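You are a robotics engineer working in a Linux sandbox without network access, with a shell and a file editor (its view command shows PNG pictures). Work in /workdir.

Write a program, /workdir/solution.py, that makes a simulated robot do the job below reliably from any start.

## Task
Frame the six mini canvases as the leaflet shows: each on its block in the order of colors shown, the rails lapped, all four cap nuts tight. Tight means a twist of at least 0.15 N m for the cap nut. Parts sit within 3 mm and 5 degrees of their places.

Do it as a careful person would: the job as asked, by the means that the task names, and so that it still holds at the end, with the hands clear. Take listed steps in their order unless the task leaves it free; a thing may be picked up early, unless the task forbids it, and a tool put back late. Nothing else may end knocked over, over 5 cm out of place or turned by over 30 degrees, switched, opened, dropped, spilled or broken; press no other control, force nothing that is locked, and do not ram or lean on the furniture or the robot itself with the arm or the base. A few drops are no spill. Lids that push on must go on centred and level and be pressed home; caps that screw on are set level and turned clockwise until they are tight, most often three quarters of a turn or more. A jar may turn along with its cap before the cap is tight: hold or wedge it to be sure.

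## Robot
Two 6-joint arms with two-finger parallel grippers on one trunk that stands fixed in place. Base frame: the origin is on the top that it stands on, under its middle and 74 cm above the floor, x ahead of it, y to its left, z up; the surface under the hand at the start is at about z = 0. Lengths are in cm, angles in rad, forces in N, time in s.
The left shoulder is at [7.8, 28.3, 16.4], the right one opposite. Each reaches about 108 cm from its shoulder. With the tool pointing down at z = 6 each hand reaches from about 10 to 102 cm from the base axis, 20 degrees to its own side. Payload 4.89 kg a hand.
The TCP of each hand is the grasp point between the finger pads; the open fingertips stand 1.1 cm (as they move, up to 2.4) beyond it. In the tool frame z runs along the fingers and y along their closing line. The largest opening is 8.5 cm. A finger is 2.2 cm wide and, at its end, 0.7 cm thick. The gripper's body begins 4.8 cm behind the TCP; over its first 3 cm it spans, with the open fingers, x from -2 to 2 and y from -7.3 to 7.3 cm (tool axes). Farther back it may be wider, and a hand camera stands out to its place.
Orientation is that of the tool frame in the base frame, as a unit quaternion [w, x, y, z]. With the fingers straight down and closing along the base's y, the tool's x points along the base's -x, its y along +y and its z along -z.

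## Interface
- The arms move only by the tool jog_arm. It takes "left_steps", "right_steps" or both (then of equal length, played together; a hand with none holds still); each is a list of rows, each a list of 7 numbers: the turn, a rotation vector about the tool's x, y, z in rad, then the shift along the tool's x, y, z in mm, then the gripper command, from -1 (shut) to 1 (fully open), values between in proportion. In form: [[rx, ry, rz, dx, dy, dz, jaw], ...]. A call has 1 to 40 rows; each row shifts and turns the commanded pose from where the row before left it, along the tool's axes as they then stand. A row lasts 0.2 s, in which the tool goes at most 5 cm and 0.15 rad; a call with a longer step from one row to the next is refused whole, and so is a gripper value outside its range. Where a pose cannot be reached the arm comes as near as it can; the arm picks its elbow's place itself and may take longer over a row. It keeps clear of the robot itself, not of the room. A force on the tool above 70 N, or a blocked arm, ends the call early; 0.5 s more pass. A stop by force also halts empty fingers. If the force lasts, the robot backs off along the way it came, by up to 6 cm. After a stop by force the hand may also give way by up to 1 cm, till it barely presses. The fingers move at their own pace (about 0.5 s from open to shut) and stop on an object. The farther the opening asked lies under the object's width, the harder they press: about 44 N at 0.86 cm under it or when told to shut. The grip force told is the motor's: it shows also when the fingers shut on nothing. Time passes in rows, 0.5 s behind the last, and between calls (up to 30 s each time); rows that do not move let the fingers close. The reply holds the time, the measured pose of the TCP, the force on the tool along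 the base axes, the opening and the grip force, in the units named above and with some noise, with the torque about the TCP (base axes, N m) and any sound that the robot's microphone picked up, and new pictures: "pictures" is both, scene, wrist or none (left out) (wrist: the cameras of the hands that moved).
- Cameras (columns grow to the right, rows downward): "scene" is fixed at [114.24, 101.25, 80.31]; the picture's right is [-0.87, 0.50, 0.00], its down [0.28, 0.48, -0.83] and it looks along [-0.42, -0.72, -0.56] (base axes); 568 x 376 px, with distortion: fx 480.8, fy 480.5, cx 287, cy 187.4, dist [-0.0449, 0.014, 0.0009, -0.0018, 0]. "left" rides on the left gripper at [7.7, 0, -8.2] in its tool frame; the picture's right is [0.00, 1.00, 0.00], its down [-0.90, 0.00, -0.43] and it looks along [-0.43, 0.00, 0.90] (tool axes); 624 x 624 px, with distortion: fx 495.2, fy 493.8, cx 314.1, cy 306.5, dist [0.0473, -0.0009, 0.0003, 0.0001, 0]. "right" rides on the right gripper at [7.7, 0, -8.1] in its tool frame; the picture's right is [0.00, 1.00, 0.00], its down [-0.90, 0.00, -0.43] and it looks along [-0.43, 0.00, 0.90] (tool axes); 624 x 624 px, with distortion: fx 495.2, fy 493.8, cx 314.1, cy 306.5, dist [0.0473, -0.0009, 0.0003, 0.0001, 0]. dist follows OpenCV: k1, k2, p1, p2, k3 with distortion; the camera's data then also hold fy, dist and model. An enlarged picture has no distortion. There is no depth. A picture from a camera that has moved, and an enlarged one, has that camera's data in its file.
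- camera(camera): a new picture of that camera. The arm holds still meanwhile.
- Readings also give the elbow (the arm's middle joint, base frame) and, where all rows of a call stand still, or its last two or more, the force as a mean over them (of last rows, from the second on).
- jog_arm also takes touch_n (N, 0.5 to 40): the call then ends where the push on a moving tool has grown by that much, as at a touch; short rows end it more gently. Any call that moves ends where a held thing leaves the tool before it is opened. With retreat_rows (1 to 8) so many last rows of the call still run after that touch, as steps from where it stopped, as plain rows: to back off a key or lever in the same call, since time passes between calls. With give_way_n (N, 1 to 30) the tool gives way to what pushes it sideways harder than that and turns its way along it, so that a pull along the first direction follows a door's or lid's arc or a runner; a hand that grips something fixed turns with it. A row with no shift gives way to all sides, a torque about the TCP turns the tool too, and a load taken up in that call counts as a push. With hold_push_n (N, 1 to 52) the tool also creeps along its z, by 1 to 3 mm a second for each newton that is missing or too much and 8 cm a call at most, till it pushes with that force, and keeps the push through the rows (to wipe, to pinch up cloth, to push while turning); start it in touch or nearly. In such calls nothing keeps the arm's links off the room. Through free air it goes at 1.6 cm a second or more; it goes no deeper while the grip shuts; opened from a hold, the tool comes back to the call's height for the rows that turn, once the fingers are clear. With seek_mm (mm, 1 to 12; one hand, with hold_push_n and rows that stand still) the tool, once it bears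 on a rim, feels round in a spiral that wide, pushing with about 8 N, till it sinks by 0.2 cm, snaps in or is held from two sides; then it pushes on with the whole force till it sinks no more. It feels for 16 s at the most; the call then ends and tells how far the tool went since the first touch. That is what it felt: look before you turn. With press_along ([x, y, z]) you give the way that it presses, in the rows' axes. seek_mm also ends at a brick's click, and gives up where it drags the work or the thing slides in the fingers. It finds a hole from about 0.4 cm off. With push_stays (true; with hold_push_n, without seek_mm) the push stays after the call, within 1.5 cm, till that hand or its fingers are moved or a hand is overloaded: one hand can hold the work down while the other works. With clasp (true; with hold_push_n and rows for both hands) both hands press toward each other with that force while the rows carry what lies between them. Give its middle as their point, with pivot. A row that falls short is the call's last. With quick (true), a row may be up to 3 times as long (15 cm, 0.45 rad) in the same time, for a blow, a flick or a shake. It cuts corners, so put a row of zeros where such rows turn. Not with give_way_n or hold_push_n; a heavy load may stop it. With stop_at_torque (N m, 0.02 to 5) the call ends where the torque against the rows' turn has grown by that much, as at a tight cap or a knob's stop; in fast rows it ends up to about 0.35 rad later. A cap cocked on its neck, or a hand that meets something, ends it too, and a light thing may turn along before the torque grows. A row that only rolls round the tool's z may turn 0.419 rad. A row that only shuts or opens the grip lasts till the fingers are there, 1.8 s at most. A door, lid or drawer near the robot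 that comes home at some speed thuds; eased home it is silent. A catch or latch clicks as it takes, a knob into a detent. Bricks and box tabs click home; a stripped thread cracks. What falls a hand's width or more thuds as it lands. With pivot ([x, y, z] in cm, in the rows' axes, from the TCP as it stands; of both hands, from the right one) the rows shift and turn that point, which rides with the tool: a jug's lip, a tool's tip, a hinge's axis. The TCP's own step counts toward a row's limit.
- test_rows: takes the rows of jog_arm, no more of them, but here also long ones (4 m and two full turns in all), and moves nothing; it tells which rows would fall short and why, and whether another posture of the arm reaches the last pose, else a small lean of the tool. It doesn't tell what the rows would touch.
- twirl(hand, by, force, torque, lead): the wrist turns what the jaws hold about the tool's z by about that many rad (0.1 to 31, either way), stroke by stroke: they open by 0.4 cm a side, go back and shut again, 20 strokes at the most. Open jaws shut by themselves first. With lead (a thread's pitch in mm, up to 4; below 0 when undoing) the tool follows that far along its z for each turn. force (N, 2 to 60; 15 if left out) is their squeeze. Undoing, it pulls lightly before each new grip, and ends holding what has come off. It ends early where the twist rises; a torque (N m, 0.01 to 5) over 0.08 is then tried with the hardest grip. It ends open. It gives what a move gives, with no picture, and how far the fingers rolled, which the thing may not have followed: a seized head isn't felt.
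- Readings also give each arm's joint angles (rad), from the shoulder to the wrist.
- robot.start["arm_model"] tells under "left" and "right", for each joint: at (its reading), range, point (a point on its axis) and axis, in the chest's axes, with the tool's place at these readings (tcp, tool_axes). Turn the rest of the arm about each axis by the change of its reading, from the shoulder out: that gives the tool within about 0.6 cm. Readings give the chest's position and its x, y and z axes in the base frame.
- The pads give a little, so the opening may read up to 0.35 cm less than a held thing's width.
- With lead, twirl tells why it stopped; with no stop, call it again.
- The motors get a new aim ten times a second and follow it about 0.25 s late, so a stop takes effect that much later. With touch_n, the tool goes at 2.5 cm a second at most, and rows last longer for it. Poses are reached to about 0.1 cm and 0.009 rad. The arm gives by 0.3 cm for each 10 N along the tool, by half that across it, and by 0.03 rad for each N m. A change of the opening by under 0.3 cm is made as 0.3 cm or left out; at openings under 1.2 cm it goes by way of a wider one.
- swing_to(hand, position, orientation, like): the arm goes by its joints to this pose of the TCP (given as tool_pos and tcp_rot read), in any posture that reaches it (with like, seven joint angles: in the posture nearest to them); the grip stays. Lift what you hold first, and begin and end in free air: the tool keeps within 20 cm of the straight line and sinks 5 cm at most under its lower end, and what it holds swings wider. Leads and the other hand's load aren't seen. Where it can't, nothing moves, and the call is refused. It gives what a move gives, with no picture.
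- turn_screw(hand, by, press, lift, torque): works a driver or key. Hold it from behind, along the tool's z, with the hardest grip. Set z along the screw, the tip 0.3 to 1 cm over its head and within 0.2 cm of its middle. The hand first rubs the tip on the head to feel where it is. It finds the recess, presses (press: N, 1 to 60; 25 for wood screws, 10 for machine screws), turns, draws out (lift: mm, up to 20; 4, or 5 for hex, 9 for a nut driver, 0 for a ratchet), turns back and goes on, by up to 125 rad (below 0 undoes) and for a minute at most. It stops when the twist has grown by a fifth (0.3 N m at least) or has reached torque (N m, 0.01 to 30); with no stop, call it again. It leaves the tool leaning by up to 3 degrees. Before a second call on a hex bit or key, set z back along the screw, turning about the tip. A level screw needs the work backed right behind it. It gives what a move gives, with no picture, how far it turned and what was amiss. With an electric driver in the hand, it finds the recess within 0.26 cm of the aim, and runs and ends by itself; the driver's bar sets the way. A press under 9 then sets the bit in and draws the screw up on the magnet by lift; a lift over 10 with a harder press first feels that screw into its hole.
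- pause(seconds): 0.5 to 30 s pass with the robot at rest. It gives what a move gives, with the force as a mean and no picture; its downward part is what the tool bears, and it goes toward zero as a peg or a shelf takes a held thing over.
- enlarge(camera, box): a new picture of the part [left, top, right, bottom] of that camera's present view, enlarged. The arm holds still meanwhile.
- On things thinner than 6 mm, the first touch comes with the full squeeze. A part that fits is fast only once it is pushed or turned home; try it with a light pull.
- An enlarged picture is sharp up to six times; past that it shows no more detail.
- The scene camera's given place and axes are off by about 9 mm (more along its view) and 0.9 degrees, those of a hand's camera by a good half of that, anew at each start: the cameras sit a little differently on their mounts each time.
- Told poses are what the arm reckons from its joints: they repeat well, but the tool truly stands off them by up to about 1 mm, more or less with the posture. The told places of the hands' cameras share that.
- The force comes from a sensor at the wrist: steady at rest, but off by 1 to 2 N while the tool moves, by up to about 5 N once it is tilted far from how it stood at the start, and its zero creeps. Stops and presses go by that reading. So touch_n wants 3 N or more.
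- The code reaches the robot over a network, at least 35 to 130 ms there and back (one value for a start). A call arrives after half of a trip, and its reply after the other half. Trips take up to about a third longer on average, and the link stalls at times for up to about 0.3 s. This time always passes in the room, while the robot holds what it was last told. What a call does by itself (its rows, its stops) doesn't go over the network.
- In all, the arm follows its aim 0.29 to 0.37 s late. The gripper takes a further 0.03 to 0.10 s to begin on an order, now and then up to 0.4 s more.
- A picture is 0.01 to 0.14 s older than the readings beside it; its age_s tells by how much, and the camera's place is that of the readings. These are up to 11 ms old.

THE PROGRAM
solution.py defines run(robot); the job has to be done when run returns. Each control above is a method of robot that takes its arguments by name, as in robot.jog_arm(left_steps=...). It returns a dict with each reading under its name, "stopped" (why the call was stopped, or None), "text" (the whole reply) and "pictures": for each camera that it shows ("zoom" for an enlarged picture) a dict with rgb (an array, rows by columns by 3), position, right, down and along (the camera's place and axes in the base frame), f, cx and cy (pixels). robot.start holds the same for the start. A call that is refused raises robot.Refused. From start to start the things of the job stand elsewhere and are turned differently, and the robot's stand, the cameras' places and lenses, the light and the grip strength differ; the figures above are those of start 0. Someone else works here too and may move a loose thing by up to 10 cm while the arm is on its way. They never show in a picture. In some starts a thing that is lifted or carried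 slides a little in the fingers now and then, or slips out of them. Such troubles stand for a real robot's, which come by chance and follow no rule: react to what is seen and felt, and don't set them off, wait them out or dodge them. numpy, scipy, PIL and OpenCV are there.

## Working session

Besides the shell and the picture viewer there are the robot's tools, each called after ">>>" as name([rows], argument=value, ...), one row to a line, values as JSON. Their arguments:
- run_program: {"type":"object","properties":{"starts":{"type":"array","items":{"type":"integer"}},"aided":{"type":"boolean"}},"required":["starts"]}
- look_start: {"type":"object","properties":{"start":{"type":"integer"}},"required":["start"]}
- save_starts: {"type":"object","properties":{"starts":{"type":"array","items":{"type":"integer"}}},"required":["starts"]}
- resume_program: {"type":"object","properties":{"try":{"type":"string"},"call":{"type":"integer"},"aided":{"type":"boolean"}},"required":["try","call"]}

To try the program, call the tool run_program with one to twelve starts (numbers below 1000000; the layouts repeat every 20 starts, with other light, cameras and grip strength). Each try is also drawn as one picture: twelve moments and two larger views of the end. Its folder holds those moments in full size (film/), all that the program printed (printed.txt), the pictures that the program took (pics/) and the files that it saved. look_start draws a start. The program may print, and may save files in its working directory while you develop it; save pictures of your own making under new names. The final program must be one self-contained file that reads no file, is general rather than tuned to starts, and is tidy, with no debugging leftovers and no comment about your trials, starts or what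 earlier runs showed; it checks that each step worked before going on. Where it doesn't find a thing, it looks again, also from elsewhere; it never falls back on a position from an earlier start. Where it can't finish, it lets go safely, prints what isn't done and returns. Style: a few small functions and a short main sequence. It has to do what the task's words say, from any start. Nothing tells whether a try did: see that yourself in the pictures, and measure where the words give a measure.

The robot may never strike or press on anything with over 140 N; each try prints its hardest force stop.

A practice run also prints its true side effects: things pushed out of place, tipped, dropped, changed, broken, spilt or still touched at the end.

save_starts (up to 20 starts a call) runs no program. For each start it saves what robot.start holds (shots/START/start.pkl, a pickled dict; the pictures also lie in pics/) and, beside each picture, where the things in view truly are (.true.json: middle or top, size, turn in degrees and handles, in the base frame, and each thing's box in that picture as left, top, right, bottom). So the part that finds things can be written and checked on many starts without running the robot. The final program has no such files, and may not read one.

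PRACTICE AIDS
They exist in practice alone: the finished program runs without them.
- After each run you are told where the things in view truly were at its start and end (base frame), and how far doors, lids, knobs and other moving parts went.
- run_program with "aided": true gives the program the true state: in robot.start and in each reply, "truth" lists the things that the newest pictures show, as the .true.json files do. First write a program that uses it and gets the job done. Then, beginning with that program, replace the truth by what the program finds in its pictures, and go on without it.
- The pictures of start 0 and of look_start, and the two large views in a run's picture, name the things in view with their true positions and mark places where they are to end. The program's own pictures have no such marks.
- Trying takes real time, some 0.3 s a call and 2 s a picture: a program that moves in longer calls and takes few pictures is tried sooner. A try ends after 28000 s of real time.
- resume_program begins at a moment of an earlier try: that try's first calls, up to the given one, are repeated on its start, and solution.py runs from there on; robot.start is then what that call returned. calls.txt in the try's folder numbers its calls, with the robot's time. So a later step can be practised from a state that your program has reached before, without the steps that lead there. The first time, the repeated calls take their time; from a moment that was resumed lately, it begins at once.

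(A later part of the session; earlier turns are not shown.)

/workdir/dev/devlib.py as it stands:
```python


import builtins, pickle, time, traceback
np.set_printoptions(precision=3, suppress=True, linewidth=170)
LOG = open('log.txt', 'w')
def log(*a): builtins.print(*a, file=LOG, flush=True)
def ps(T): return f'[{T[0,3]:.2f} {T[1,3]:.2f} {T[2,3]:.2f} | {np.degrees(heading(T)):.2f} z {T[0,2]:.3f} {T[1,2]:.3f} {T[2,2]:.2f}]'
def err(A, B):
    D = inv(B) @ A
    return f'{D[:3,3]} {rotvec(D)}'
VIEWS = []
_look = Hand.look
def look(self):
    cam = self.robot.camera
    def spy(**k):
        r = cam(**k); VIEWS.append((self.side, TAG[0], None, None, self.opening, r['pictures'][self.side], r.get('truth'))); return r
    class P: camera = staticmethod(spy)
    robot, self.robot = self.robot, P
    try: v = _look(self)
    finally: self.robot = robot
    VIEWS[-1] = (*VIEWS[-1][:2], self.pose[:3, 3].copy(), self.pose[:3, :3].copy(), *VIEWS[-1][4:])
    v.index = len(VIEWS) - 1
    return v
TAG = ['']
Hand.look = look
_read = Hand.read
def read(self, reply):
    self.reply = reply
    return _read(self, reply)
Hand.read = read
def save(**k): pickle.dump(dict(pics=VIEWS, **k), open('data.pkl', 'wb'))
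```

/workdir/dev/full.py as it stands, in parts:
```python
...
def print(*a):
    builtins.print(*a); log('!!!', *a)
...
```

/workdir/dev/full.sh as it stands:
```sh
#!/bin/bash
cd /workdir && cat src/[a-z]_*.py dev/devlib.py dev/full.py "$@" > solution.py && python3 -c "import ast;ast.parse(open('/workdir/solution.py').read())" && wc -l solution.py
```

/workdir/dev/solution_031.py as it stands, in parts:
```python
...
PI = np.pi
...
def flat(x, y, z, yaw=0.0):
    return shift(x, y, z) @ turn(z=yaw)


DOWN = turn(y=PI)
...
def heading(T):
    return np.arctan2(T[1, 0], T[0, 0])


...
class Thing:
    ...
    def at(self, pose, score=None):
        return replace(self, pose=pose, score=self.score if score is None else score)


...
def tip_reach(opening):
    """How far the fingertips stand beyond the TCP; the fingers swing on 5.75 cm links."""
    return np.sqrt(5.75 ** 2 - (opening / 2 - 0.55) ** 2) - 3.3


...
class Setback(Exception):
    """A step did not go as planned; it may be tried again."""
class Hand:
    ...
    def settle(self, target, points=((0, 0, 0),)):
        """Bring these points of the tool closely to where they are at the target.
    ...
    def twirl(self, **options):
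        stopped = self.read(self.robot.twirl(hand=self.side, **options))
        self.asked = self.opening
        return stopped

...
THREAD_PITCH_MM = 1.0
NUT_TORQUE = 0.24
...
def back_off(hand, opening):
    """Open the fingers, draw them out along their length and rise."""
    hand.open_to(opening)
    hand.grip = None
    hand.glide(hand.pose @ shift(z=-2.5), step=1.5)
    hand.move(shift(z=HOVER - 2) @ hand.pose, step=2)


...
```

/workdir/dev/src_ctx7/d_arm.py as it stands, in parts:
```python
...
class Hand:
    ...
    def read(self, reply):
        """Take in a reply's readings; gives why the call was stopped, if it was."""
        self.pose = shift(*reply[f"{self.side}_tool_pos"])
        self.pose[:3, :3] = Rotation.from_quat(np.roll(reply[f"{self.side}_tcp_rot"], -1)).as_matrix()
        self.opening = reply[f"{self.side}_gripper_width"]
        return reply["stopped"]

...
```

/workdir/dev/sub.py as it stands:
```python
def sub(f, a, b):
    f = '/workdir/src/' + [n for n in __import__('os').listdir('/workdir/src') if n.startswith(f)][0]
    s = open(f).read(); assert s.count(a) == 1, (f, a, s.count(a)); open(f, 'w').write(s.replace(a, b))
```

```bash
cd /workdir && cp dev/solution_031.py solution.py; sed -n '/install (<cap nut 1/,$p' runs/032_start102/log.txt | grep -E "twirl|install|settle|!!!|open|STOP|feel" | cut -c1-330
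```

```text
491s > install (<cap nut 1 [-12.60 -10.20 4.10 | 0.00 z 0.000 0.000 1.00] 0.00>)
  open 3.20 -> 3.24 F 0.1
  settle 7s [ 0.024 -0.018  0.004] [ 0.004 -0.001  0.005]
  feel False [63.92 38.00 3.56 | -164.83 z 0.001 -0.004 -1.00] off [ 0.054 -0.028 -0.026] F [0.8, 0.2, -0.6] w 3.24
    open 1.20 -> 2.08 F 21.1
    settle 3s [-0.006  0.024  0.002] [-0.003  0.     0.002]
    STOP left stopped in row 4 (left hand): the force on the tool changed by as much as was asked; the commanded pose now lies on the row's line, as far along as the tool got [1.4, -0.4, -0.9] [0.0, 0.09, 0.01]
    feel True [65.80 -14.47 6.61 | 152.82 z -0.004 0.009 -1.00] off [ 0.01  -0.03   0.952] F [1.4, -0.4, -0.9] w 2.04
    open 3.20 -> 3.16 F 0.1
    settle 1s [0.001 0.009 0.032] [ 0.002 -0.    -0.002]
    twirl dz -0.16 [65.67 -14.42 6.60 | -7.79 z -0.012 0.007 -1.00] w 3.16 {'left_mean force': [1.28, -0.43, -0.11], 'right_mean force': [-0.11, -0.22, -0.34], 'fingers rolled': 18.5, 'strokes': 7} time: 591.0 ; left_tool_pos: [65.67, -14.42, 6.6] ; left_tcp_rot: [-0.003, 0.998, -0.068, -0.006] ; left_wrist_force: [1.1, -0.6, 0.
    settle 1s [ 0.021 -0.031  0.042] [-0.006  0.002 -0.002]
    twirl dz -0.31 [65.66 -14.43 6.21 | -8.03 z -0.014 -0.001 -1.00] w 3.16 {'left_mean force': [1.6, -0.05, -0.93], 'right_mean force': [0.04, -0.27, -0.33], 'fingers rolled': 18.85, 'strokes': 7} time: 661.2 ; left_tool_pos: [65.66, -14.43, 6.21] ; left_tcp_rot: [0.001, 0.998, -0.07, -0.007] ; left_wrist_force: [1.7, -0.2, -0.
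    settle 3s [-0.009 -0.021  0.022] [-0.004  0.004 -0.002]
    STOP left the twist at the wrist rose to the torque asked for [1.0, 0.0, -0.3] [0.04, 0.12, -0.02]
    twirl dz -0.19 [65.66 -14.50 6.16 | 93.65 z -0.008 -0.009 -1.00] w 3.08 {'left_mean force': [0.9, 0.17, -0.62], 'right_mean force': [0.1, -0.08, -0.43], 'fingers rolled': 8.447, 'strokes': 7} time: 730.3 ; left_tool_pos: [65.66, -14.5, 6.16] ; left_tcp_rot: [0.0, 0.684, 0.729, -0.006] ; left_wrist_force: [1.0, 0.0, -0.3] ; l
  open 3.20 -> 3.08 F 0.1
737s > install (<cap nut 2 [-12.60 10.20 4.10 | 0.00 z 0.000 0.000 1.00] 0.00>)
  open 3.20 -> 3.08 F 0.0
  settle 2s [ 0.005  0.024 -0.044] [-0.002 -0.006  0.006]
  feel False [64.56 28.07 3.56 | -179.77 z -0.002 -0.006 -1.00] off [-0.005  0.014 -0.004] F [0.7, 0.3, -0.4] w 3.08
    open 1.20 -> 2.08 F 18.8
    settle 3s [ 0.001 -0.024 -0.038] [ 0.001 -0.005  0.005]
    STOP left stopped in row 4 (left hand): the force on the tool changed by as much as was asked; the commanded pose now lies on the row's line, as far along as the tool got [2.0, -0.7, -1.1] [0.04, 0.17, 0.0]
    feel True [45.76 -10.02 6.61 | 136.57 z 0.001 0.002 -1.00] off [0.01  0.01  0.912] F [2.0, -0.7, -1.1] w 2.08
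    open 3.20 -> 3.24 F 0.0
    settle 2s [-0.017 -0.025  0.002] [-0.002  0.001  0.   ]
    twirl dz -0.31 [45.63 -9.87 6.42 | -13.32 z 0.005 -0.011 -1.00] w 3.2 {'left_mean force': [1.05, 1.27, -0.46], 'right_mean force': [0.61, 0.98, -0.27], 'fingers rolled': 18.326, 'strokes': 7} time: 824.7 ; left_tool_pos: [45.63, -9.87, 6.42] ; left_tcp_rot: [0.005, 0.993, -0.116, 0.003] ; left_wrist_force: [1.3, 0.9, -0.4] ;
    settle 4s [ 0.033  0.015 -0.008] [ 0.002 -0.004 -0.004]
    twirl dz -0.30 [45.62 -9.82 6.17 | -12.86 z 0.001 -0.012 -1.00] w 3.2 {'left_mean force': [1.69, -0.04, -0.92], 'right_mean force': [0.97, 0.69, -0.21], 'fingers rolled': 18.85, 'strokes': 7} time: 898.1 ; left_tool_pos: [45.62, -9.82, 6.17] ; left_tcp_rot: [0.006, 0.994, -0.112, 0.001] ; left_wrist_force: [1.9, 0.0, -0.7] ;
    settle 3s [ 0.013  0.035 -0.038] [-0.004  0.002  0.004]
    twirl dz -0.18 [45.41 -9.75 6.11 | -28.96 z -0.003 0.003 -1.00] w 3.24 {'left_mean force': [1.22, -0.81, -0.14], 'right_mean force': [1.06, 0.8, -0.34], 'fingers rolled': 9.442, 'strokes': 7} time: 962.6 ; left_tool_pos: [45.41, -9.75, 6.11] ; left_tcp_rot: [-0.001, 0.968, -0.25, -0.002] ; left_wrist_force: [1.1, -0.8, 0.1] 
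    settle 1s [ 0.003 -0.015  0.022] [-0.001  0.004 -0.004]
    STOP left the twist at the wrist rose to the torque asked for [1.2, -0.8, -0.1] [0.14, 0.13, -0.02]
    twirl dz -0.06 [45.56 -9.77 6.29 | 146.06 z -0.007 -0.004 -1.00] w 3.08 {'left_mean force': [1.34, -0.86, 0.0], 'right_mean force': [1.05, 0.86, -0.32], 'fingers rolled': 1.134, 'strokes': 2} time: 987.5 ; left_tool_pos: [45.56, -9.77, 6.29] ; left_tcp_rot: [-0.003, 0.292, 0.957, -0.003] ; left_wrist_force: [1.2, -0.8, -0.1]
  open 3.20 -> 3.08 F 0.0
993s > install (<cap nut 3 [12.60 -10.20 4.10 | 0.00 z 0.000 0.000 1.00] 0.00>)
  open 3.20 -> 3.08 F 0.1
  settle 2s [-0.033 -0.     0.04 ] [ 0.    -0.002  0.   ]
  feel False [62.13 20.87 3.65 | 180.00 z 0.002 0.000 -1.00] off [ 0.017 -0.01  -0.07 ] F [1.6, 0.1, -0.2] w 3.08
    open 1.20 -> 2.08 F 18.5
    settle 2s [ 0.003  0.019 -0.013] [-0.004  0.001  0.002]
    STOP left stopped in row 4 (left hand): the force on the tool changed by as much as was asked; the commanded pose now lies on the row's line, as far along as the tool got [1.6, -0.6, 0.4] [0.09, 0.14, -0.02]
    feel True [71.17 10.11 6.73 | 165.52 z 0.009 0.005 -1.00] off [-0.02   0.     1.027] F [1.6, -0.6, 0.4] w 2.08
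    open 3.20 -> 3.24 F 0.0
    settle 1s [-0.006 -0.018  0.082] [ 0.006 -0.001 -0.002]
    twirl dz -0.28 [71.14 10.12 6.53 | 15.74 z -0.009 0.007 -1.00] w 3.2 {'left_mean force': [0.57, 0.49, -0.15], 'right_mean force': [0.93, 0.92, -0.59], 'fingers rolled': 18.326, 'strokes': 7} time: 1077.9 ; left_tool_pos: [71.14, 10.12, 6.53] ; left_tcp_rot: [-0.004, 0.991, 0.137, -0.004] ; left_wrist_force: [0.7, 0.3, -0.4] 
    settle 1s [ 0.004 -0.008  0.012] [-0.006 -0.001  0.   ]
    twirl dz -0.28 [71.09 10.18 6.21 | 15.99 z -0.016 -0.002 -1.00] w 3.2 {'left_mean force': [0.29, -0.01, 0.31], 'right_mean force': [1.01, 1.13, -0.74], 'fingers rolled': 18.85, 'strokes': 7} time: 1148.9 ; left_tool_pos: [71.09, 10.18, 6.21] ; left_tcp_rot: [0.0, 0.99, 0.139, -0.008] ; left_wrist_force: [0.1, -0.1, 0.1] ; le
    settle 2s [-0.006  0.012 -0.008] [0.001 0.008 0.002]
    twirl dz -0.21 [71.05 10.21 6.11 | 138.78 z 0.007 -0.009 -1.00] w 3.16 {'left_mean force': [1.09, 0.28, -0.36], 'right_mean force': [1.1, 1.19, -0.78], 'fingers rolled': 10.437, 'strokes': 8} time: 1218.9 ; left_tool_pos: [71.05, 10.21, 6.11] ; left_tcp_rot: [0.005, 0.352, 0.936, -0.003] ; left_wrist_force: [1.0, 0.2, -0.5] 
    settle 6s [ 0.004  0.002 -0.008] [0. 0. 0.]
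    twirl dz -0.21 [71.03 10.31 6.11 | 99.41 z -0.001 -0.004 -1.00] w 3.2 {'left_mean force': [0.84, 0.66, 0.38], 'right_mean force': [1.14, 1.18, -0.76], 'fingers rolled': 10.123, 'strokes': 9} time: 1294.3 ; left_tool_pos: [71.03, 10.31, 6.11] ; left_tcp_rot: [0.001, 0.647, 0.763, -0.002] ; left_wrist_force: [0.9, 0.8, 0.4] ; 
    settle 2s [-0.016  0.032  0.092] [-0.006  0.002 -0.002]
    STOP left it turns too hard, or the strokes slip, at about 0.21 N m [1.5, 0.3, 0.0] [-0.02, 0.17, 0.0]
    twirl dz -0.06 [71.05 10.28 6.36 | 9.76 z -0.008 0.003 -1.00] w 3.16 {'left_mean force': [1.49, 0.33, -0.11], 'right_mean force': [1.18, 1.19, -0.79], 'fingers rolled': 7.156, 'strokes': 7} time: 1348.9 ; left_tool_pos: [71.05, 10.28, 6.36] ; left_tcp_rot: [-0.002, 0.996, 0.085, -0.004] ; left_wrist_force: [1.5, 0.3, 0.0] ; 
    open 3.20 -> 3.16 F 0.0
!!! At the cap nut 3: the cap nut has not come tight (it turns too hard, or the strokes slip, at about 0.21 N m).
  open 3.20 -> 3.20 F 0.1
  settle 11s [-0.034  0.001 -0.027] [ 0.004  0.001 -0.001]
  feel False [71.07 10.28 6.16 | 165.07 z 0.003 0.004 -1.00] off [-0.014  0.031 -0.007] F [1.0, -0.1, 0.7] w 3.2
    open 3.20 -> 3.20 F 0.2
    settle 2s [ 0.006 -0.019 -0.018] [ 0.002 -0.    -0.002]
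    STOP left the twist at the wrist rose to the torque asked for [0.5, 0.0, -0.2] [0.02, 0.03, -0.01]
    twirl dz 0.15 [71.13 10.28 6.86 | 154.71 z -0.000 -0.002 -1.00] w 3.12 {'left_mean force': [0.67, 0.06, -0.19], 'right_mean force': [1.35, 0.7, -0.83], 'fingers rolled': 0.157, 'strokes': 2} time: 1460.8 ; left_tool_pos: [71.13, 10.28, 6.86] ; left_tcp_rot: [0.0, 0.219, 0.976, -0.001] ; left_wrist_force: [0.5, 0.0, -0.2] ; l
  open 3.20 -> 3.12 F 0.0
1466s > install (<cap nut 4 [12.60 10.20 4.10 | 0.00 z 0.000 0.000 1.00] 0.00>)
    open 3.20 -> 3.12 F 0.0
    settle 4s [ 0.017  0.001 -0.019] [-0.005  0.001 -0.001]
    feel False [66.19 17.96 2.81 | -95.21 z -0.034 -0.376 -0.93] off [ 0.003 -0.006  0.011] F [0.1, 1.2, 1.6] w 3.12
      open 1.20 -> 2.08 F 17.4
      STOP left stopped in row 19 (left hand): the force on the tool changed by as much as was asked; the commanded pose now lies on the row's line, as far along as the tool got [3.0, 0.1, 0.4] [-0.05, 0.36, 0.13]
      feel True [43.68 30.31 3.70 | -149.96 z 0.483 0.280 -0.83] off [ 0.158 -0.013  0.328] F [3.0, 0.1, 0.4] w 2.08
      open 2.60 -> 2.64 F 0.0
  open 3.20 -> 3.24 F 0.1
    open 3.20 -> 3.24 F 0.0
    settle 2s [-0.002  0.03  -0.005] [ 0.005 -0.005  0.005]
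    feel False [43.45 30.44 3.84 | -164.83 z 0.375 0.097 -0.92] off [ 0.014 -0.017 -0.015] F [1.3, -0.1, 1.0] w 3.24
      open 1.20 -> 2.00 F 21.7
      STOP left stopped in row 19 (left hand): the force on the tool changed by as much as was asked; the commanded pose now lies on the row's line, as far along as the tool got [-0.6, -0.3, -0.1] [0.12, -0.15, -0.01]
      feel True [46.15 31.28 3.81 | -164.54 z -0.684 -0.194 -0.70] off [ 0.035 -0.031  0.424] F [-0.6, -0.3, -0.1] w 2.0
      open 2.60 -> 2.64 F 0.3
    open 3.20 -> 3.24 F 0.1
    open 3.20 -> 3.24 F 0.1
    settle 2s [0.006 0.005 0.078] [0.009 0.004 0.002]
    feel False [44.25 31.02 3.78 | -164.17 z 0.371 0.105 -0.92] off [0.064 0.028 0.028] F [1.5, 0.7, 1.5] w 3.24
      open 1.20 -> 2.08 F 21.0
      STOP left stopped in row 19 (left hand): the force on the tool changed by as much as was asked; the commanded pose now lies on the row's line, as far along as the tool got [0.0, -0.7, 0.2] [0.13, -0.1, -0.06]
      feel True [45.75 30.96 3.62 | -179.75 z -0.553 0.005 -0.83] off [0.077 0.061 0.308] F [0.0, -0.7, 0.2] w 2.08
      open 2.60 -> 2.60 F 0.0
  open 3.20 -> 3.24 F 0.1
  settle 6s [ 0.046  0.004 -0.048] [ 0.002  0.    -0.   ]
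  feel False [44.80 30.97 3.67 | 180.00 z 0.000 -0.002 -1.00] off [ 0.026  0.004 -0.038] F [0.9, 1.1, 1.0] w 3.2
    open 1.20 -> 2.08 F 17.7
    settle 7s [-0.075 -0.025 -0.051] [ 0.003 -0.001 -0.001]
    STOP left stopped in row 4 (left hand): the force on the tool changed by as much as was asked; the commanded pose now lies on the row's line, as far along as the tool got [1.8, 0.0, -1.0] [-0.02, 0.09, -0.03]
    feel True [51.16 14.83 6.75 | 167.26 z 0.000 0.000 -1.00] off [0.03  0.01  0.919] F [1.8, 0.0, -1.0] w 2.04
    open 3.20 -> 3.20 F 0.0
    settle 2s [-0.006  0.023 -0.028] [-0.002  0.002  0.004]
    twirl dz -0.35 [51.02 14.86 6.35 | 17.02 z -0.000 -0.010 -1.00] w 3.16 {'left_mean force': [1.32, 0.22, 0.83], 'right_mean force': [1.47, 1.2, -0.89], 'fingers rolled': 18.326, 'strokes': 7} time: 1654.8 ; left_tool_pos: [51.02, 14.86, 6.35] ; left_tcp_rot: [0.005, 0.989, 0.148, -0.001] ; left_wrist_force: [1.2, 0.4, 0.6] ; 
    settle 2s [ 0.014  0.013 -0.008] [ 0.004 -0.001 -0.   ]
    twirl dz -0.33 [50.91 14.78 6.14 | 17.25 z -0.009 -0.005 -1.00] w 3.16 {'left_mean force': [0.77, 0.54, 0.66], 'right_mean force': [1.41, 1.15, -0.9], 'fingers rolled': 18.85, 'strokes': 7} time: 1725.6 ; left_tool_pos: [50.91, 14.78, 6.14] ; left_tcp_rot: [0.002, 0.989, 0.15, -0.005] ; left_wrist_force: [0.8, 0.2, 0.3] ; le
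    settle 6s [ 0.044 -0.057 -0.048] [ 0.001 -0.006 -0.004]
    STOP left the twist at the wrist rose to the torque asked for [1.1, 0.6, 0.4] [-0.08, 0.1, 0.02]
    twirl dz -0.18 [50.88 14.76 6.10 | 118.56 z -0.002 -0.003 -1.00] w 3.16 {'left_mean force': [1.21, 0.53, 0.44], 'right_mean force': [1.4, 1.23, -1.21], 'fingers rolled': 5.55, 'strokes': 5} time: 1775.3 ; left_tool_pos: [50.88, 14.76, 6.1] ; left_tcp_rot: [0.0, 0.511, 0.86, -0.002] ; left_wrist_force: [1.1, 0.6, 0.4] ; left_
  open 3.20 -> 3.16 F 0.1
      feel False [18.86 2.04 25.93 | 90.55 z 0.500 0.008 -0.87] off [ 0.109 -0.019  0.024] F [1.4, -0.3, 1.0] w 8.52
      open 0.00 -> 0.28 F 17.6
```

```bash
cd /workdir && grep -h "twirl" runs/02[4-9]*/log.txt runs/030*/log.txt | head -12 | cut -c1-420; for d in runs/031_*; do echo $d $(grep -c twirl $d/calls.txt); done; for d in runs/02[4-7]_*; do echo -n "$(basename $d):$(grep -c twirl $d/calls.txt) "; done
```

```text
    twirl dz -0.36 [65.69 -14.45 6.38 | -7.45 z -0.006 0.002 -1.00] w 3.15 {'left_mean force': [0.83, 0.0, 0.77], 'right_mean force': [0.15, 0.71, -0.22], 'fingers rolled': 18.5, 'strokes': 7} time: 562.5 ; left_tool_pos: [65.69, -14.45, 6.38] ; left_tcp_rot: [-0.001, 0.998, -0.065, -0.003] ; left_wrist_force: [0.8, -0.2, 0.5] ; left_mean force: [0.83, 0.0, 0
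    twirl dz -0.17 [65.62 -14.52 6.21 | -7.56 z -0.005 0.012 -1.00] w 3.15 {'left_mean force': [0.52, 0.81, 0.89], 'right_mean force': [0.16, 0.78, -0.29], 'fingers rolled': 18.85, 'strokes': 7} time: 631.8 ; left_tool_pos: [65.62, -14.52, 6.21] ; left_tcp_rot: [-0.006, 0.998, -0.066, -0.003] ; left_wrist_force: [0.7, 0.8, 0.8] ; left_mean force: [0.52, 0.81, 0
    twirl dz -0.02 [65.62 -14.53 6.19 | 143.17 z -0.001 0.009 -1.00] w 3.15 {'left_mean force': [0.67, 0.54, 0.77], 'right_mean force': [0.16, 0.84, -0.28], 'fingers rolled': 0.314, 'strokes': 2} time: 651.6 ; left_tool_pos: [65.62, -14.53, 6.19] ; left_tcp_rot: [-0.002, 0.316, 0.949, 0.004] ; left_wrist_force: [0.8, 0.6, 0.7] ; left_mean force: [0.67, 0.54, 0.7
    twirl dz -0.41 [45.59 -9.80 6.28 | -14.59 z 0.008 -0.003 -1.00] w 3.18 {'left_mean force': [0.67, 0.4, 0.74], 'right_mean force': [0.17, 0.89, -0.38], 'fingers rolled': 18.326, 'strokes': 7} time: 743.6 ; left_tool_pos: [45.59, -9.8, 6.28] ; left_tcp_rot: [0.001, 0.992, -0.127, 0.004] ; left_wrist_force: [0.7, 0.1, 0.7] ; left_mean force: [0.67, 0.4, 0.74] ; 
    twirl dz -0.33 [45.54 -9.75 5.95 | -14.82 z -0.004 -0.012 -1.00] w 3.18 {'left_mean force': [0.64, 0.4, 1.05], 'right_mean force': [0.26, 1.03, -0.41], 'fingers rolled': 15.708, 'strokes': 6} time: 802.9 ; left_tool_pos: [45.54, -9.75, 5.95] ; left_tcp_rot: [0.006, 0.992, -0.129, -0.001] ; left_wrist_force: [0.8, 0.4, 0.8] ; left_mean force: [0.64, 0.4, 1.05
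    twirl dz -0.10 [45.58 -9.77 5.85 | -1.72 z -0.006 -0.006 -1.00] w 3.26 {'left_mean force': [0.5, -0.14, 1.2], 'right_mean force': [0.27, 0.97, -0.44], 'fingers rolled': 6.021, 'strokes': 4} time: 839.3 ; left_tool_pos: [45.58, -9.77, 5.85] ; left_tcp_rot: [0.003, 1.0, -0.015, -0.003] ; left_wrist_force: [0.3, -0.2, 1.0] ; left_mean force: [0.5, -0.14, 1.2]
    twirl dz -0.28 [71.21 10.14 6.53 | 16.10 z 0.006 -0.015 -1.00] w 3.18 {'left_mean force': [0.35, 0.6, 0.56], 'right_mean force': [0.37, 0.95, -0.39], 'fingers rolled': 18.326, 'strokes': 7} time: 933.5 ; left_tool_pos: [71.21, 10.14, 6.53] ; left_tcp_rot: [0.008, 0.99, 0.14, 0.002] ; left_wrist_force: [0.3, 0.6, 0.7] ; left_mean force: [0.35, 0.6, 0.56] ; le
    twirl dz -0.34 [71.15 10.15 6.19 | 15.87 z -0.003 -0.005 -1.00] w 3.18 {'left_mean force': [0.21, 1.14, 0.98], 'right_mean force': [0.4, 0.92, -0.37], 'fingers rolled': 18.85, 'strokes': 7} time: 1002.9 ; left_tool_pos: [71.15, 10.15, 6.19] ; left_tcp_rot: [0.002, 0.99, 0.138, -0.002] ; left_wrist_force: [0.1, 1.3, 1.2] ; left_mean force: [0.21, 1.14, 0.98
    twirl dz -0.12 [71.10 10.22 6.07 | 174.27 z -0.010 -0.001 -1.00] w 3.18 {'left_mean force': [0.06, 0.47, 1.16], 'right_mean force': [0.29, 0.92, -0.38], 'fingers rolled': 6.301, 'strokes': 9} time: 1072.0 ; left_tool_pos: [71.1, 10.22, 6.07] ; left_tcp_rot: [-0.005, 0.05, 0.999, -0.001] ; left_wrist_force: [0.1, 0.4, 1.2] ; left_mean force: [0.06, 0.47, 1.16
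    twirl dz -0.36 [51.08 14.75 6.44 | 16.55 z -0.005 -0.005 -1.00] w 3.18 {'left_mean force': [0.17, -0.2, 0.91], 'right_mean force': [0.54, 0.96, -0.77], 'fingers rolled': 18.326, 'strokes': 7} time: 1196.8 ; left_tool_pos: [51.08, 14.75, 6.44] ; left_tcp_rot: [0.002, 0.99, 0.144, -0.003] ; left_wrist_force: [0.2, -0.3, 0.9] ; left_mean force: [0.17, -0.2, 0.9
    twirl dz -0.30 [51.05 14.73 6.14 | 16.91 z -0.003 -0.005 -1.00] w 3.18 {'left_mean force': [-0.73, 1.27, 1.44], 'right_mean force': [0.39, 1.04, -0.73], 'fingers rolled': 15.708, 'strokes': 6} time: 1257.4 ; left_tool_pos: [51.05, 14.73, 6.14] ; left_tcp_rot: [0.002, 0.989, 0.147, -0.002] ; left_wrist_force: [-1.0, 1.5, 1.5] ; left_mean force: [-0.73, 1.27, 1
    twirl dz -0.13 [50.91 14.70 6.01 | -105.11 z -0.002 -0.001 -1.00] w 3.15 {'left_mean force': [-0.46, 1.33, 1.38], 'right_mean force': [0.39, 1.09, -0.74], 'fingers rolled': 4.067, 'strokes': 5} time: 1299.2 ; left_tool_pos: [50.91, 14.7, 6.01] ; left_tcp_rot: [-0.001, -0.608, 0.794, 0.0] ; left_wrist_force: [-0.5, 1.3, 1.4] ; left_mean force: [-0.46, 1.33, 1.3
runs/031_start100 13
runs/031_start101 12
runs/031_start102 18
runs/031_start103 12
runs/031_start104 12
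runs/031_start105 12
runs/031_start106 12
runs/031_start107 12
runs/031_start108 12
runs/031_start109 12
024_start62:12 024_start65:14 024_start67:12 024_start68:13 024_start69:12 025_start50:12 025_start51:12 025_start52:12 025_start53:12 025_start55:13 025_start57:12 025_start58:12 025_start59:12 026_start57:0 027_start54:12 027_start56:12 027_start60:0 027_start61:12 027_start71:12 027_start77:0 027_start79:12 027_start88:12 
```

```bash
cd /workdir && python3 - <<'E'
import glob, re, numpy as np
rows = []
for f in sorted(glob.glob('runs/0[23]*/log.txt')):
    t = open(f).read()
    F = [float(x) for x in re.findall(r'open 1\.20 -> 2\.\d+ F ([\d.]+)', t)]
    C = [float(x) for x in re.findall(r'open 4\.10 -> [45]\.\d+ F ([\d.]+)', t)]
    tw = re.findall(r"STOP \w+ (the twist[^\[]*|it turns[^\[]*)", t)
    if C: rows.append((np.median(C), f.split('/')[1], np.median(F) if F else 0, t.count('twirl dz'), sum('turns' in x for x in tw), len(tw)))
for r in sorted(rows): print(r)
E
```

```text
(np.float64(15.9), '025_start59', np.float64(16.4), 12, 0, 4)
(np.float64(16.6), '021_start36', np.float64(16.8), 13, 0, 4)
(np.float64(17.55), '032_start102', np.float64(18.8), 16, 1, 5)
(np.float64(17.6), '027_start54', np.float64(18.9), 12, 0, 4)
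(np.float64(18.5), '024_start65', np.float64(19.6), 14, 0, 4)
(np.float64(18.95), '023_start42', 0, 0, 0, 0)
(np.float64(19.05), '024_start62', np.float64(23.4), 12, 0, 4)
(np.float64(19.95), '029_start28', np.float64(20.799999999999997), 13, 0, 4)
(np.float64(20.5), '027_start71', np.float64(25.5), 12, 0, 4)
(np.float64(20.55), '021_start24', np.float64(21.2), 12, 0, 4)
(np.float64(20.6), '024_start68', np.float64(23.5), 13, 0, 4)
(np.float64(20.85), '025_start53', np.float64(25.65), 12, 0, 4)
(np.float64(21.5), '021_start20', np.float64(22.1), 12, 0, 4)
(np.float64(21.7), '025_start57', np.float64(25.9), 12, 0, 4)
(np.float64(23.700000000000003), '028_start77', 0, 0, 0, 0)
(np.float64(24.15), '025_start50', np.float64(29.0), 12, 0, 4)
(np.float64(24.5), '027_start56', np.float64(25.55), 12, 0, 4)
(np.float64(24.7), '028_start26', np.float64(30.35), 9, 0, 3)
(np.float64(24.9), '029_start26', np.float64(30.1), 6, 0, 2)
(np.float64(24.9), '030_start33', np.float64(27.9), 12, 0, 4)
(np.float64(25.1), '030_start26', np.float64(30.2), 12, 0, 4)
(np.float64(25.200000000000003), '029_start33', np.float64(30.0), 9, 0, 3)
(np.float64(25.35), '023_start43', np.float64(31.200000000000003), 12, 0, 4)
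(np.float64(25.4), '025_start52', np.float64(31.6), 12, 0, 4)
(np.float64(27.15), '023_start47', 0, 0, 0, 0)
(np.float64(27.8), '028_start23', np.float64(28.8), 6, 0, 2)
(np.float64(27.95), '023_start46', np.float64(34.349999999999994), 12, 0, 4)
(np.float64(28.0), '030_start23', np.float64(34.5), 9, 0, 3)
(np.float64(28.05), '021_start23', np.float64(34.099999999999994), 9, 0, 3)
(np.float64(28.6), '029_start23', np.float64(34.2), 3, 0, 1)
(np.float64(28.7), '024_start69', np.float64(31.9), 12, 0, 4)
(np.float64(29.3), '027_start61', np.float64(30.4), 12, 0, 4)
(np.float64(30.55), '027_start79', np.float64(35.7), 12, 0, 4)
(np.float64(30.7), '027_start88', np.float64(37.4), 12, 0, 4)
(np.float64(31.1), '024_start67', np.float64(35.2), 12, 0, 4)
(np.float64(32.7), '028_start60', 0, 0, 0, 0)
(np.float64(32.8), '023_start49', np.float64(32.5), 9, 0, 3)
(np.float64(32.8), '025_start51', np.float64(36.7), 12, 0, 4)
(np.float64(33.150000000000006), '023_start45', np.float64(40.5), 9, 0, 3)
(np.float64(33.3), '020_start34', np.float64(40.6), 6, 0, 2)
(np.float64(33.3), '025_start58', np.float64(27.8), 12, 0, 4)
(np.float64(33.9), '023_start41', np.float64(41.0), 12, 0, 4)
(np.float64(34.9), '025_start55', np.float64(41.4), 13, 0, 5)
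(np.float64(35.1), '023_start48', 0, 0, 0, 0)
```

```bash
cd /workdir && python3 - <<'E'
import sys; sys.path.insert(0,'/workdir/dev')
from sub import sub
sub('g', '''NUT_TORQUE = 0.24
NUT_GRIP_HEIGHTS = (4.3, 4.05, 3.9, 3.9, 3.9)  # of the fingertips, as the nut runs down
''', '''# For each run of strokes: the fingertips' height as the nut runs down, and the twist in N m to stop at.
# Tight is 0.15 N m; the margin over that shrinks in the later runs, in case the fingers slip first.
NUT_RUNS = ((4.3, 0.24), (4.05, 0.24), (3.9, 0.24), (3.9, 0.21), (3.9, 0.19), (3.9, 0.17))
''')
sub('g', '''    for tips in NUT_GRIP_HEIGHTS:
        hand.settle(flat(*goal[:2, 3], tips + tip_reach(grip.width), heading(hand.pose) + PI) @ DOWN)
        stopped = hand.twirl(by=25, force=15, torque=NUT_TORQUE, lead=THREAD_PITCH_MM)
        if stopped:
            break
    if "torque asked for" not in (stopped or ""):
        back_off(hand, grip.width + 1.1)
        raise Setback(f"the cap nut has not come tight ({stopped})")
''', '''    for tips, torque in NUT_RUNS:
        hand.settle(flat(*goal[:2, 3], tips + tip_reach(grip.width), heading(hand.pose) + PI) @ DOWN)
        if "torque asked for" in (hand.twirl(by=25, force=15, torque=torque, lead=THREAD_PITCH_MM) or ""):
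            return
    back_off(hand, grip.width + 1.1)
    raise Setback("the cap nut has not come tight")
''')
E
grep -h "STOP" runs/0[23]*/log.txt | sed -E 's/^ *STOP (left|right) //; s/\[.*//; s/row [0-9]+/row N/; s/\((left|right) hand\)//' | sort | uniq -c | sort -rn | cut -c1-200; grep -B14 -A12 "torque asked" runs/025_start55/log.txt | grep -E "twirl|!!!|STOP|check|locate" | cut -c1-230 | head -40; dev/full.sh
```

```text
    700 stopped in row N : the force on the tool changed by as much as was asked; the commanded pose now lies on the row's line, as far along as the tool got 
    142 the twist at the wrist rose to the torque asked for 
     21 stopped in row N : the held thing left the tool; the commanded pose is now the measured one 
     14 stopped in row N : the arm was blocked (forearm on something outside); the commanded pose is now the measured one 
      1 it turns too hard, or the strokes slip, at about 0.21 N m 
    STOP left stopped in row 5 (left hand): the force on the tool changed by as much as was asked; the commanded pose now lies on the row's line, as far along as the tool got [0.1, 1.0, -0.5] [-0.08, 0.05, 0.0]
    twirl dz -0.22 [60.66 -11.25 6.50 | -9.29 z 0.000 0.002 -1.00] w 3.13 {'left_mean force': [-0.24, 1.95, -1.0], 'right_mean force': [0.57, 0.01, 0.22], 'fingers rolled': 18.5, 'strokes': 7} time: 767.7 ; left_tool_pos: [60.66, 
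    twirl dz -0.18 [60.60 -11.13 6.26 | -9.29 z -0.005 -0.014 -1.00] w 3.13 {'left_mean force': [0.79, 0.52, -0.71], 'right_mean force': [0.66, -0.08, 0.22], 'fingers rolled': 15.708, 'strokes': 6} time: 829.5 ; left_tool_pos: [60
    STOP left the twist at the wrist rose to the torque asked for [-0.2, 1.5, -0.4] [-0.19, -0.02, -0.01]
    twirl dz -0.06 [60.68 -11.25 6.27 | 129.43 z -0.001 -0.002 -1.00] w 3.13 {'left_mean force': [-0.22, 1.55, -0.67], 'right_mean force': [0.62, -0.15, 0.39], 'fingers rolled': 3.491, 'strokes': 4} time: 865.7 ; left_tool_pos: [6
  869s > check ()
    locate (<cap nut 1 [60.62 -11.19 4.10 | 91.16 z 0.000 -0.000 1.00] 0.00> (v130 v131)) = <cap nut 1 [60.64 -11.23 4.06 | 0.00 z 0.000 0.000 1.00] 0.81>
  check  = <cap nut 1 [60.64 -11.23 4.06 | 0.00 z 0.000 0.000 1.00] 0.81>
  locate (<cap nut [62.04 32.63 1.64 | 0.00 z 0.000 0.000 1.00] 0.91> (v132 v133)) = <cap nut [62.08 32.59 1.47 | 0.00 z 0.000 0.000 1.00] 0.91>
    STOP left stopped in row 5 (left hand): the force on the tool changed by as much as was asked; the commanded pose now lies on the row's line, as far along as the tool got [0.6, 1.8, -0.2] [-0.25, 0.14, -0.02]
    twirl dz -0.19 [40.04 -11.48 6.61 | -14.48 z -0.014 -0.002 -1.00] w 3.13 {'left_mean force': [-0.26, 2.07, -0.59], 'right_mean force': [0.62, -0.1, 0.24], 'fingers rolled': 18.326, 'strokes': 7} time: 957.6 ; left_tool_pos: [4
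    twirl dz -0.20 [40.02 -11.44 6.28 | -14.25 z 0.003 -0.010 -1.00] w 3.13 {'left_mean force': [0.48, 0.87, -0.7], 'right_mean force': [0.45, -0.16, 0.45], 'fingers rolled': 15.708, 'strokes': 6} time: 1020.9 ; left_tool_pos: [40
    STOP left the twist at the wrist rose to the torque asked for [0.8, 1.0, -0.5] [-0.13, 0.11, -0.01]
    twirl dz -0.06 [40.01 -11.47 6.30 | 130.31 z -0.000 0.004 -1.00] w 3.13 {'left_mean force': [0.87, 1.21, -0.4], 'right_mean force': [0.5, -0.05, 0.62], 'fingers rolled': 3.508, 'strokes': 4} time: 1054.1 ; left_tool_pos: [40.0
  1057s > check ()
    locate (<cap nut 2 [40.01 -11.37 4.10 | 90.51 z -0.000 -0.000 1.00] 0.00> (v135 v136)) = <cap nut 2 [39.96 -11.47 4.00 | 0.00 z 0.000 0.000 1.00] 0.89>
  check  = <cap nut 2 [39.96 -11.47 4.00 | 0.00 z 0.000 0.000 1.00] 0.89>
  locate (<cap nut [66.04 26.30 1.52 | 0.00 z 0.000 0.000 1.00] 0.88> (v137 v138)) = <cap nut [65.99 26.28 1.44 | 0.00 z 0.000 0.000 1.00] 0.89>
    STOP left stopped in row 5 (left hand): the force on the tool changed by as much as was asked; the commanded pose now lies on the row's line, as far along as the tool got [1.0, 1.6, 0.0] [-0.16, 0.13, -0.01]
    twirl dz -0.20 [60.13 13.87 6.55 | 15.06 z -0.017 0.006 -1.00] w 3.13 {'left_mean force': [0.49, 1.73, -0.78], 'right_mean force': [0.75, 0.06, 0.2], 'fingers rolled': 18.326, 'strokes': 7} time: 1144.9 ; left_tool_pos: [60.13
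    twirl dz -0.17 [60.07 13.93 6.32 | 15.06 z -0.002 0.002 -1.00] w 3.13 {'left_mean force': [0.55, 1.36, -1.24], 'right_mean force': [0.83, 0.06, 0.53], 'fingers rolled': 15.708, 'strokes': 6} time: 1208.8 ; left_tool_pos: [60.0
    STOP left the twist at the wrist rose to the torque asked for [1.0, 1.0, -0.4] [-0.13, 0.15, 0.0]
    twirl dz -0.07 [60.12 13.94 6.27 | 149.84 z -0.004 -0.001 -1.00] w 3.13 {'left_mean force': [0.87, 0.75, -0.68], 'right_mean force': [0.94, 0.0, 0.48], 'fingers rolled': 3.491, 'strokes': 4} time: 1242.7 ; left_tool_pos: [60.1
  1246s > check ()
    locate (<cap nut 3 [60.03 13.95 4.10 | 90.80 z -0.000 -0.000 1.00] 0.00> (v140 v141)) = <cap nut 3 [60.10 13.93 4.04 | 0.00 z 0.000 0.000 1.00] 0.87>
  check  = <cap nut 3 [60.10 13.93 4.04 | 0.00 z 0.000 0.000 1.00] 0.87>
    STOP left stopped in row 4 (left hand): the force on the tool changed by as much as was asked; the commanded pose now lies on the row's line, as far along as the tool got [0.5, 1.3, 0.0] [-0.17, 0.02, 0.0]
    twirl dz -0.32 [39.59 13.70 6.40 | 11.14 z -0.005 -0.007 -1.00] w 3.21 {'left_mean force': [0.58, 1.35, -1.25], 'right_mean force': [0.65, -0.11, 0.53], 'fingers rolled': 18.151, 'strokes': 7} time: 1372.2 ; left_tool_pos: [39
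    twirl dz -0.28 [39.39 13.65 6.22 | 11.25 z -0.005 -0.013 -1.00] w 3.21 {'left_mean force': [1.19, 1.96, -1.82], 'right_mean force': [0.72, -0.21, 0.56], 'fingers rolled': 15.708, 'strokes': 6} time: 1432.9 ; left_tool_pos: [39
    STOP left the twist at the wrist rose to the torque asked for [1.0, 1.7, -1.4] [-0.24, 0.14, -0.01]
    twirl dz -0.08 [39.46 13.62 6.25 | 152.71 z 0.002 -0.000 -1.00] w 3.24 {'left_mean force': [1.09, 1.45, -1.32], 'right_mean force': [0.83, -0.04, 0.4], 'fingers rolled': 4.398, 'strokes': 4} time: 1471.4 ; left_tool_pos: [39.4
  1475s > check ()
    locate (<cap nut 4 [39.49 13.64 4.10 | 91.12 z -0.000 -0.000 1.00] 0.00> (v149 v150)) = <cap nut 4 [39.56 13.57 3.76 | 0.00 z 0.000 0.000 1.00] 0.88>
!!! At the cap nut 4: the cap nut 4 does not sit right.
  locate (<cap nut [39.47 13.58 3.84 | 0.00 z 0.000 0.000 1.00] 0.90> (v163 v164)) = <cap nut [39.45 13.61 4.05 | 0.00 z 0.000 0.000 1.00] 0.83>
    STOP left the twist at the wrist rose to the torque asked for [0.9, 1.1, -1.2] [-0.13, 0.12, -0.02]
    twirl dz 0.05 [39.44 13.63 6.84 | 85.70 z -0.001 0.004 -1.00] w 3.08 {'left_mean force': [0.89, 0.9, -1.07], 'right_mean force': [0.4, -0.23, 0.6], 'fingers rolled': 0.0, 'strokes': 2} time: 1556.2 ; left_tool_pos: [39.44, 13.
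  1560s > check ()
    locate (<cap nut 4 [39.50 13.52 4.10 | 91.24 z 0.000 -0.000 1.00] 0.00> (v165 v166)) = <cap nut 4 [39.42 13.58 4.04 | 0.00 z 0.000 0.000 1.00] 0.82>
  check  = <cap nut 4 [39.42 13.58 4.04 | 0.00 z 0.000 0.000 1.00] 0.82>
1660 solution.py
```

```bash
cd /workdir && python3 - <<'E'
import glob, re, numpy as np
out = []
for f in sorted(glob.glob('runs/0[23]*/log.txt')):
    for block in open(f).read().split('> tighten')[1:]:
        block = block.split('> check')[0].split('!!!')[0]
        r = [float(x) for x in re.findall(r"'fingers rolled': ([\d.]+)", block)]
        if 'torque asked' in block: out.append((round(sum(r), 1), f.split('/')[1]))
out.sort(); print(len(out), out[:10], out[len(out) // 2], out[-5:])
E
```

```text
142 [(0.0, '025_start55'), (0.2, '032_start102'), (11.0, '024_start65'), (37.4, '023_start41'), (37.5, '021_start23'), (37.5, '023_start41'), (37.5, '023_start45'), (37.5, '024_start67'), (37.5, '025_start50'), (37.5, '025_start51')] (38.2, '023_start43') [(47.2, '024_start65'), (47.8, '032_start102'), (47.9, '021_start36'), (51.1, '029_start28'), (52.2, '024_start68')]
```

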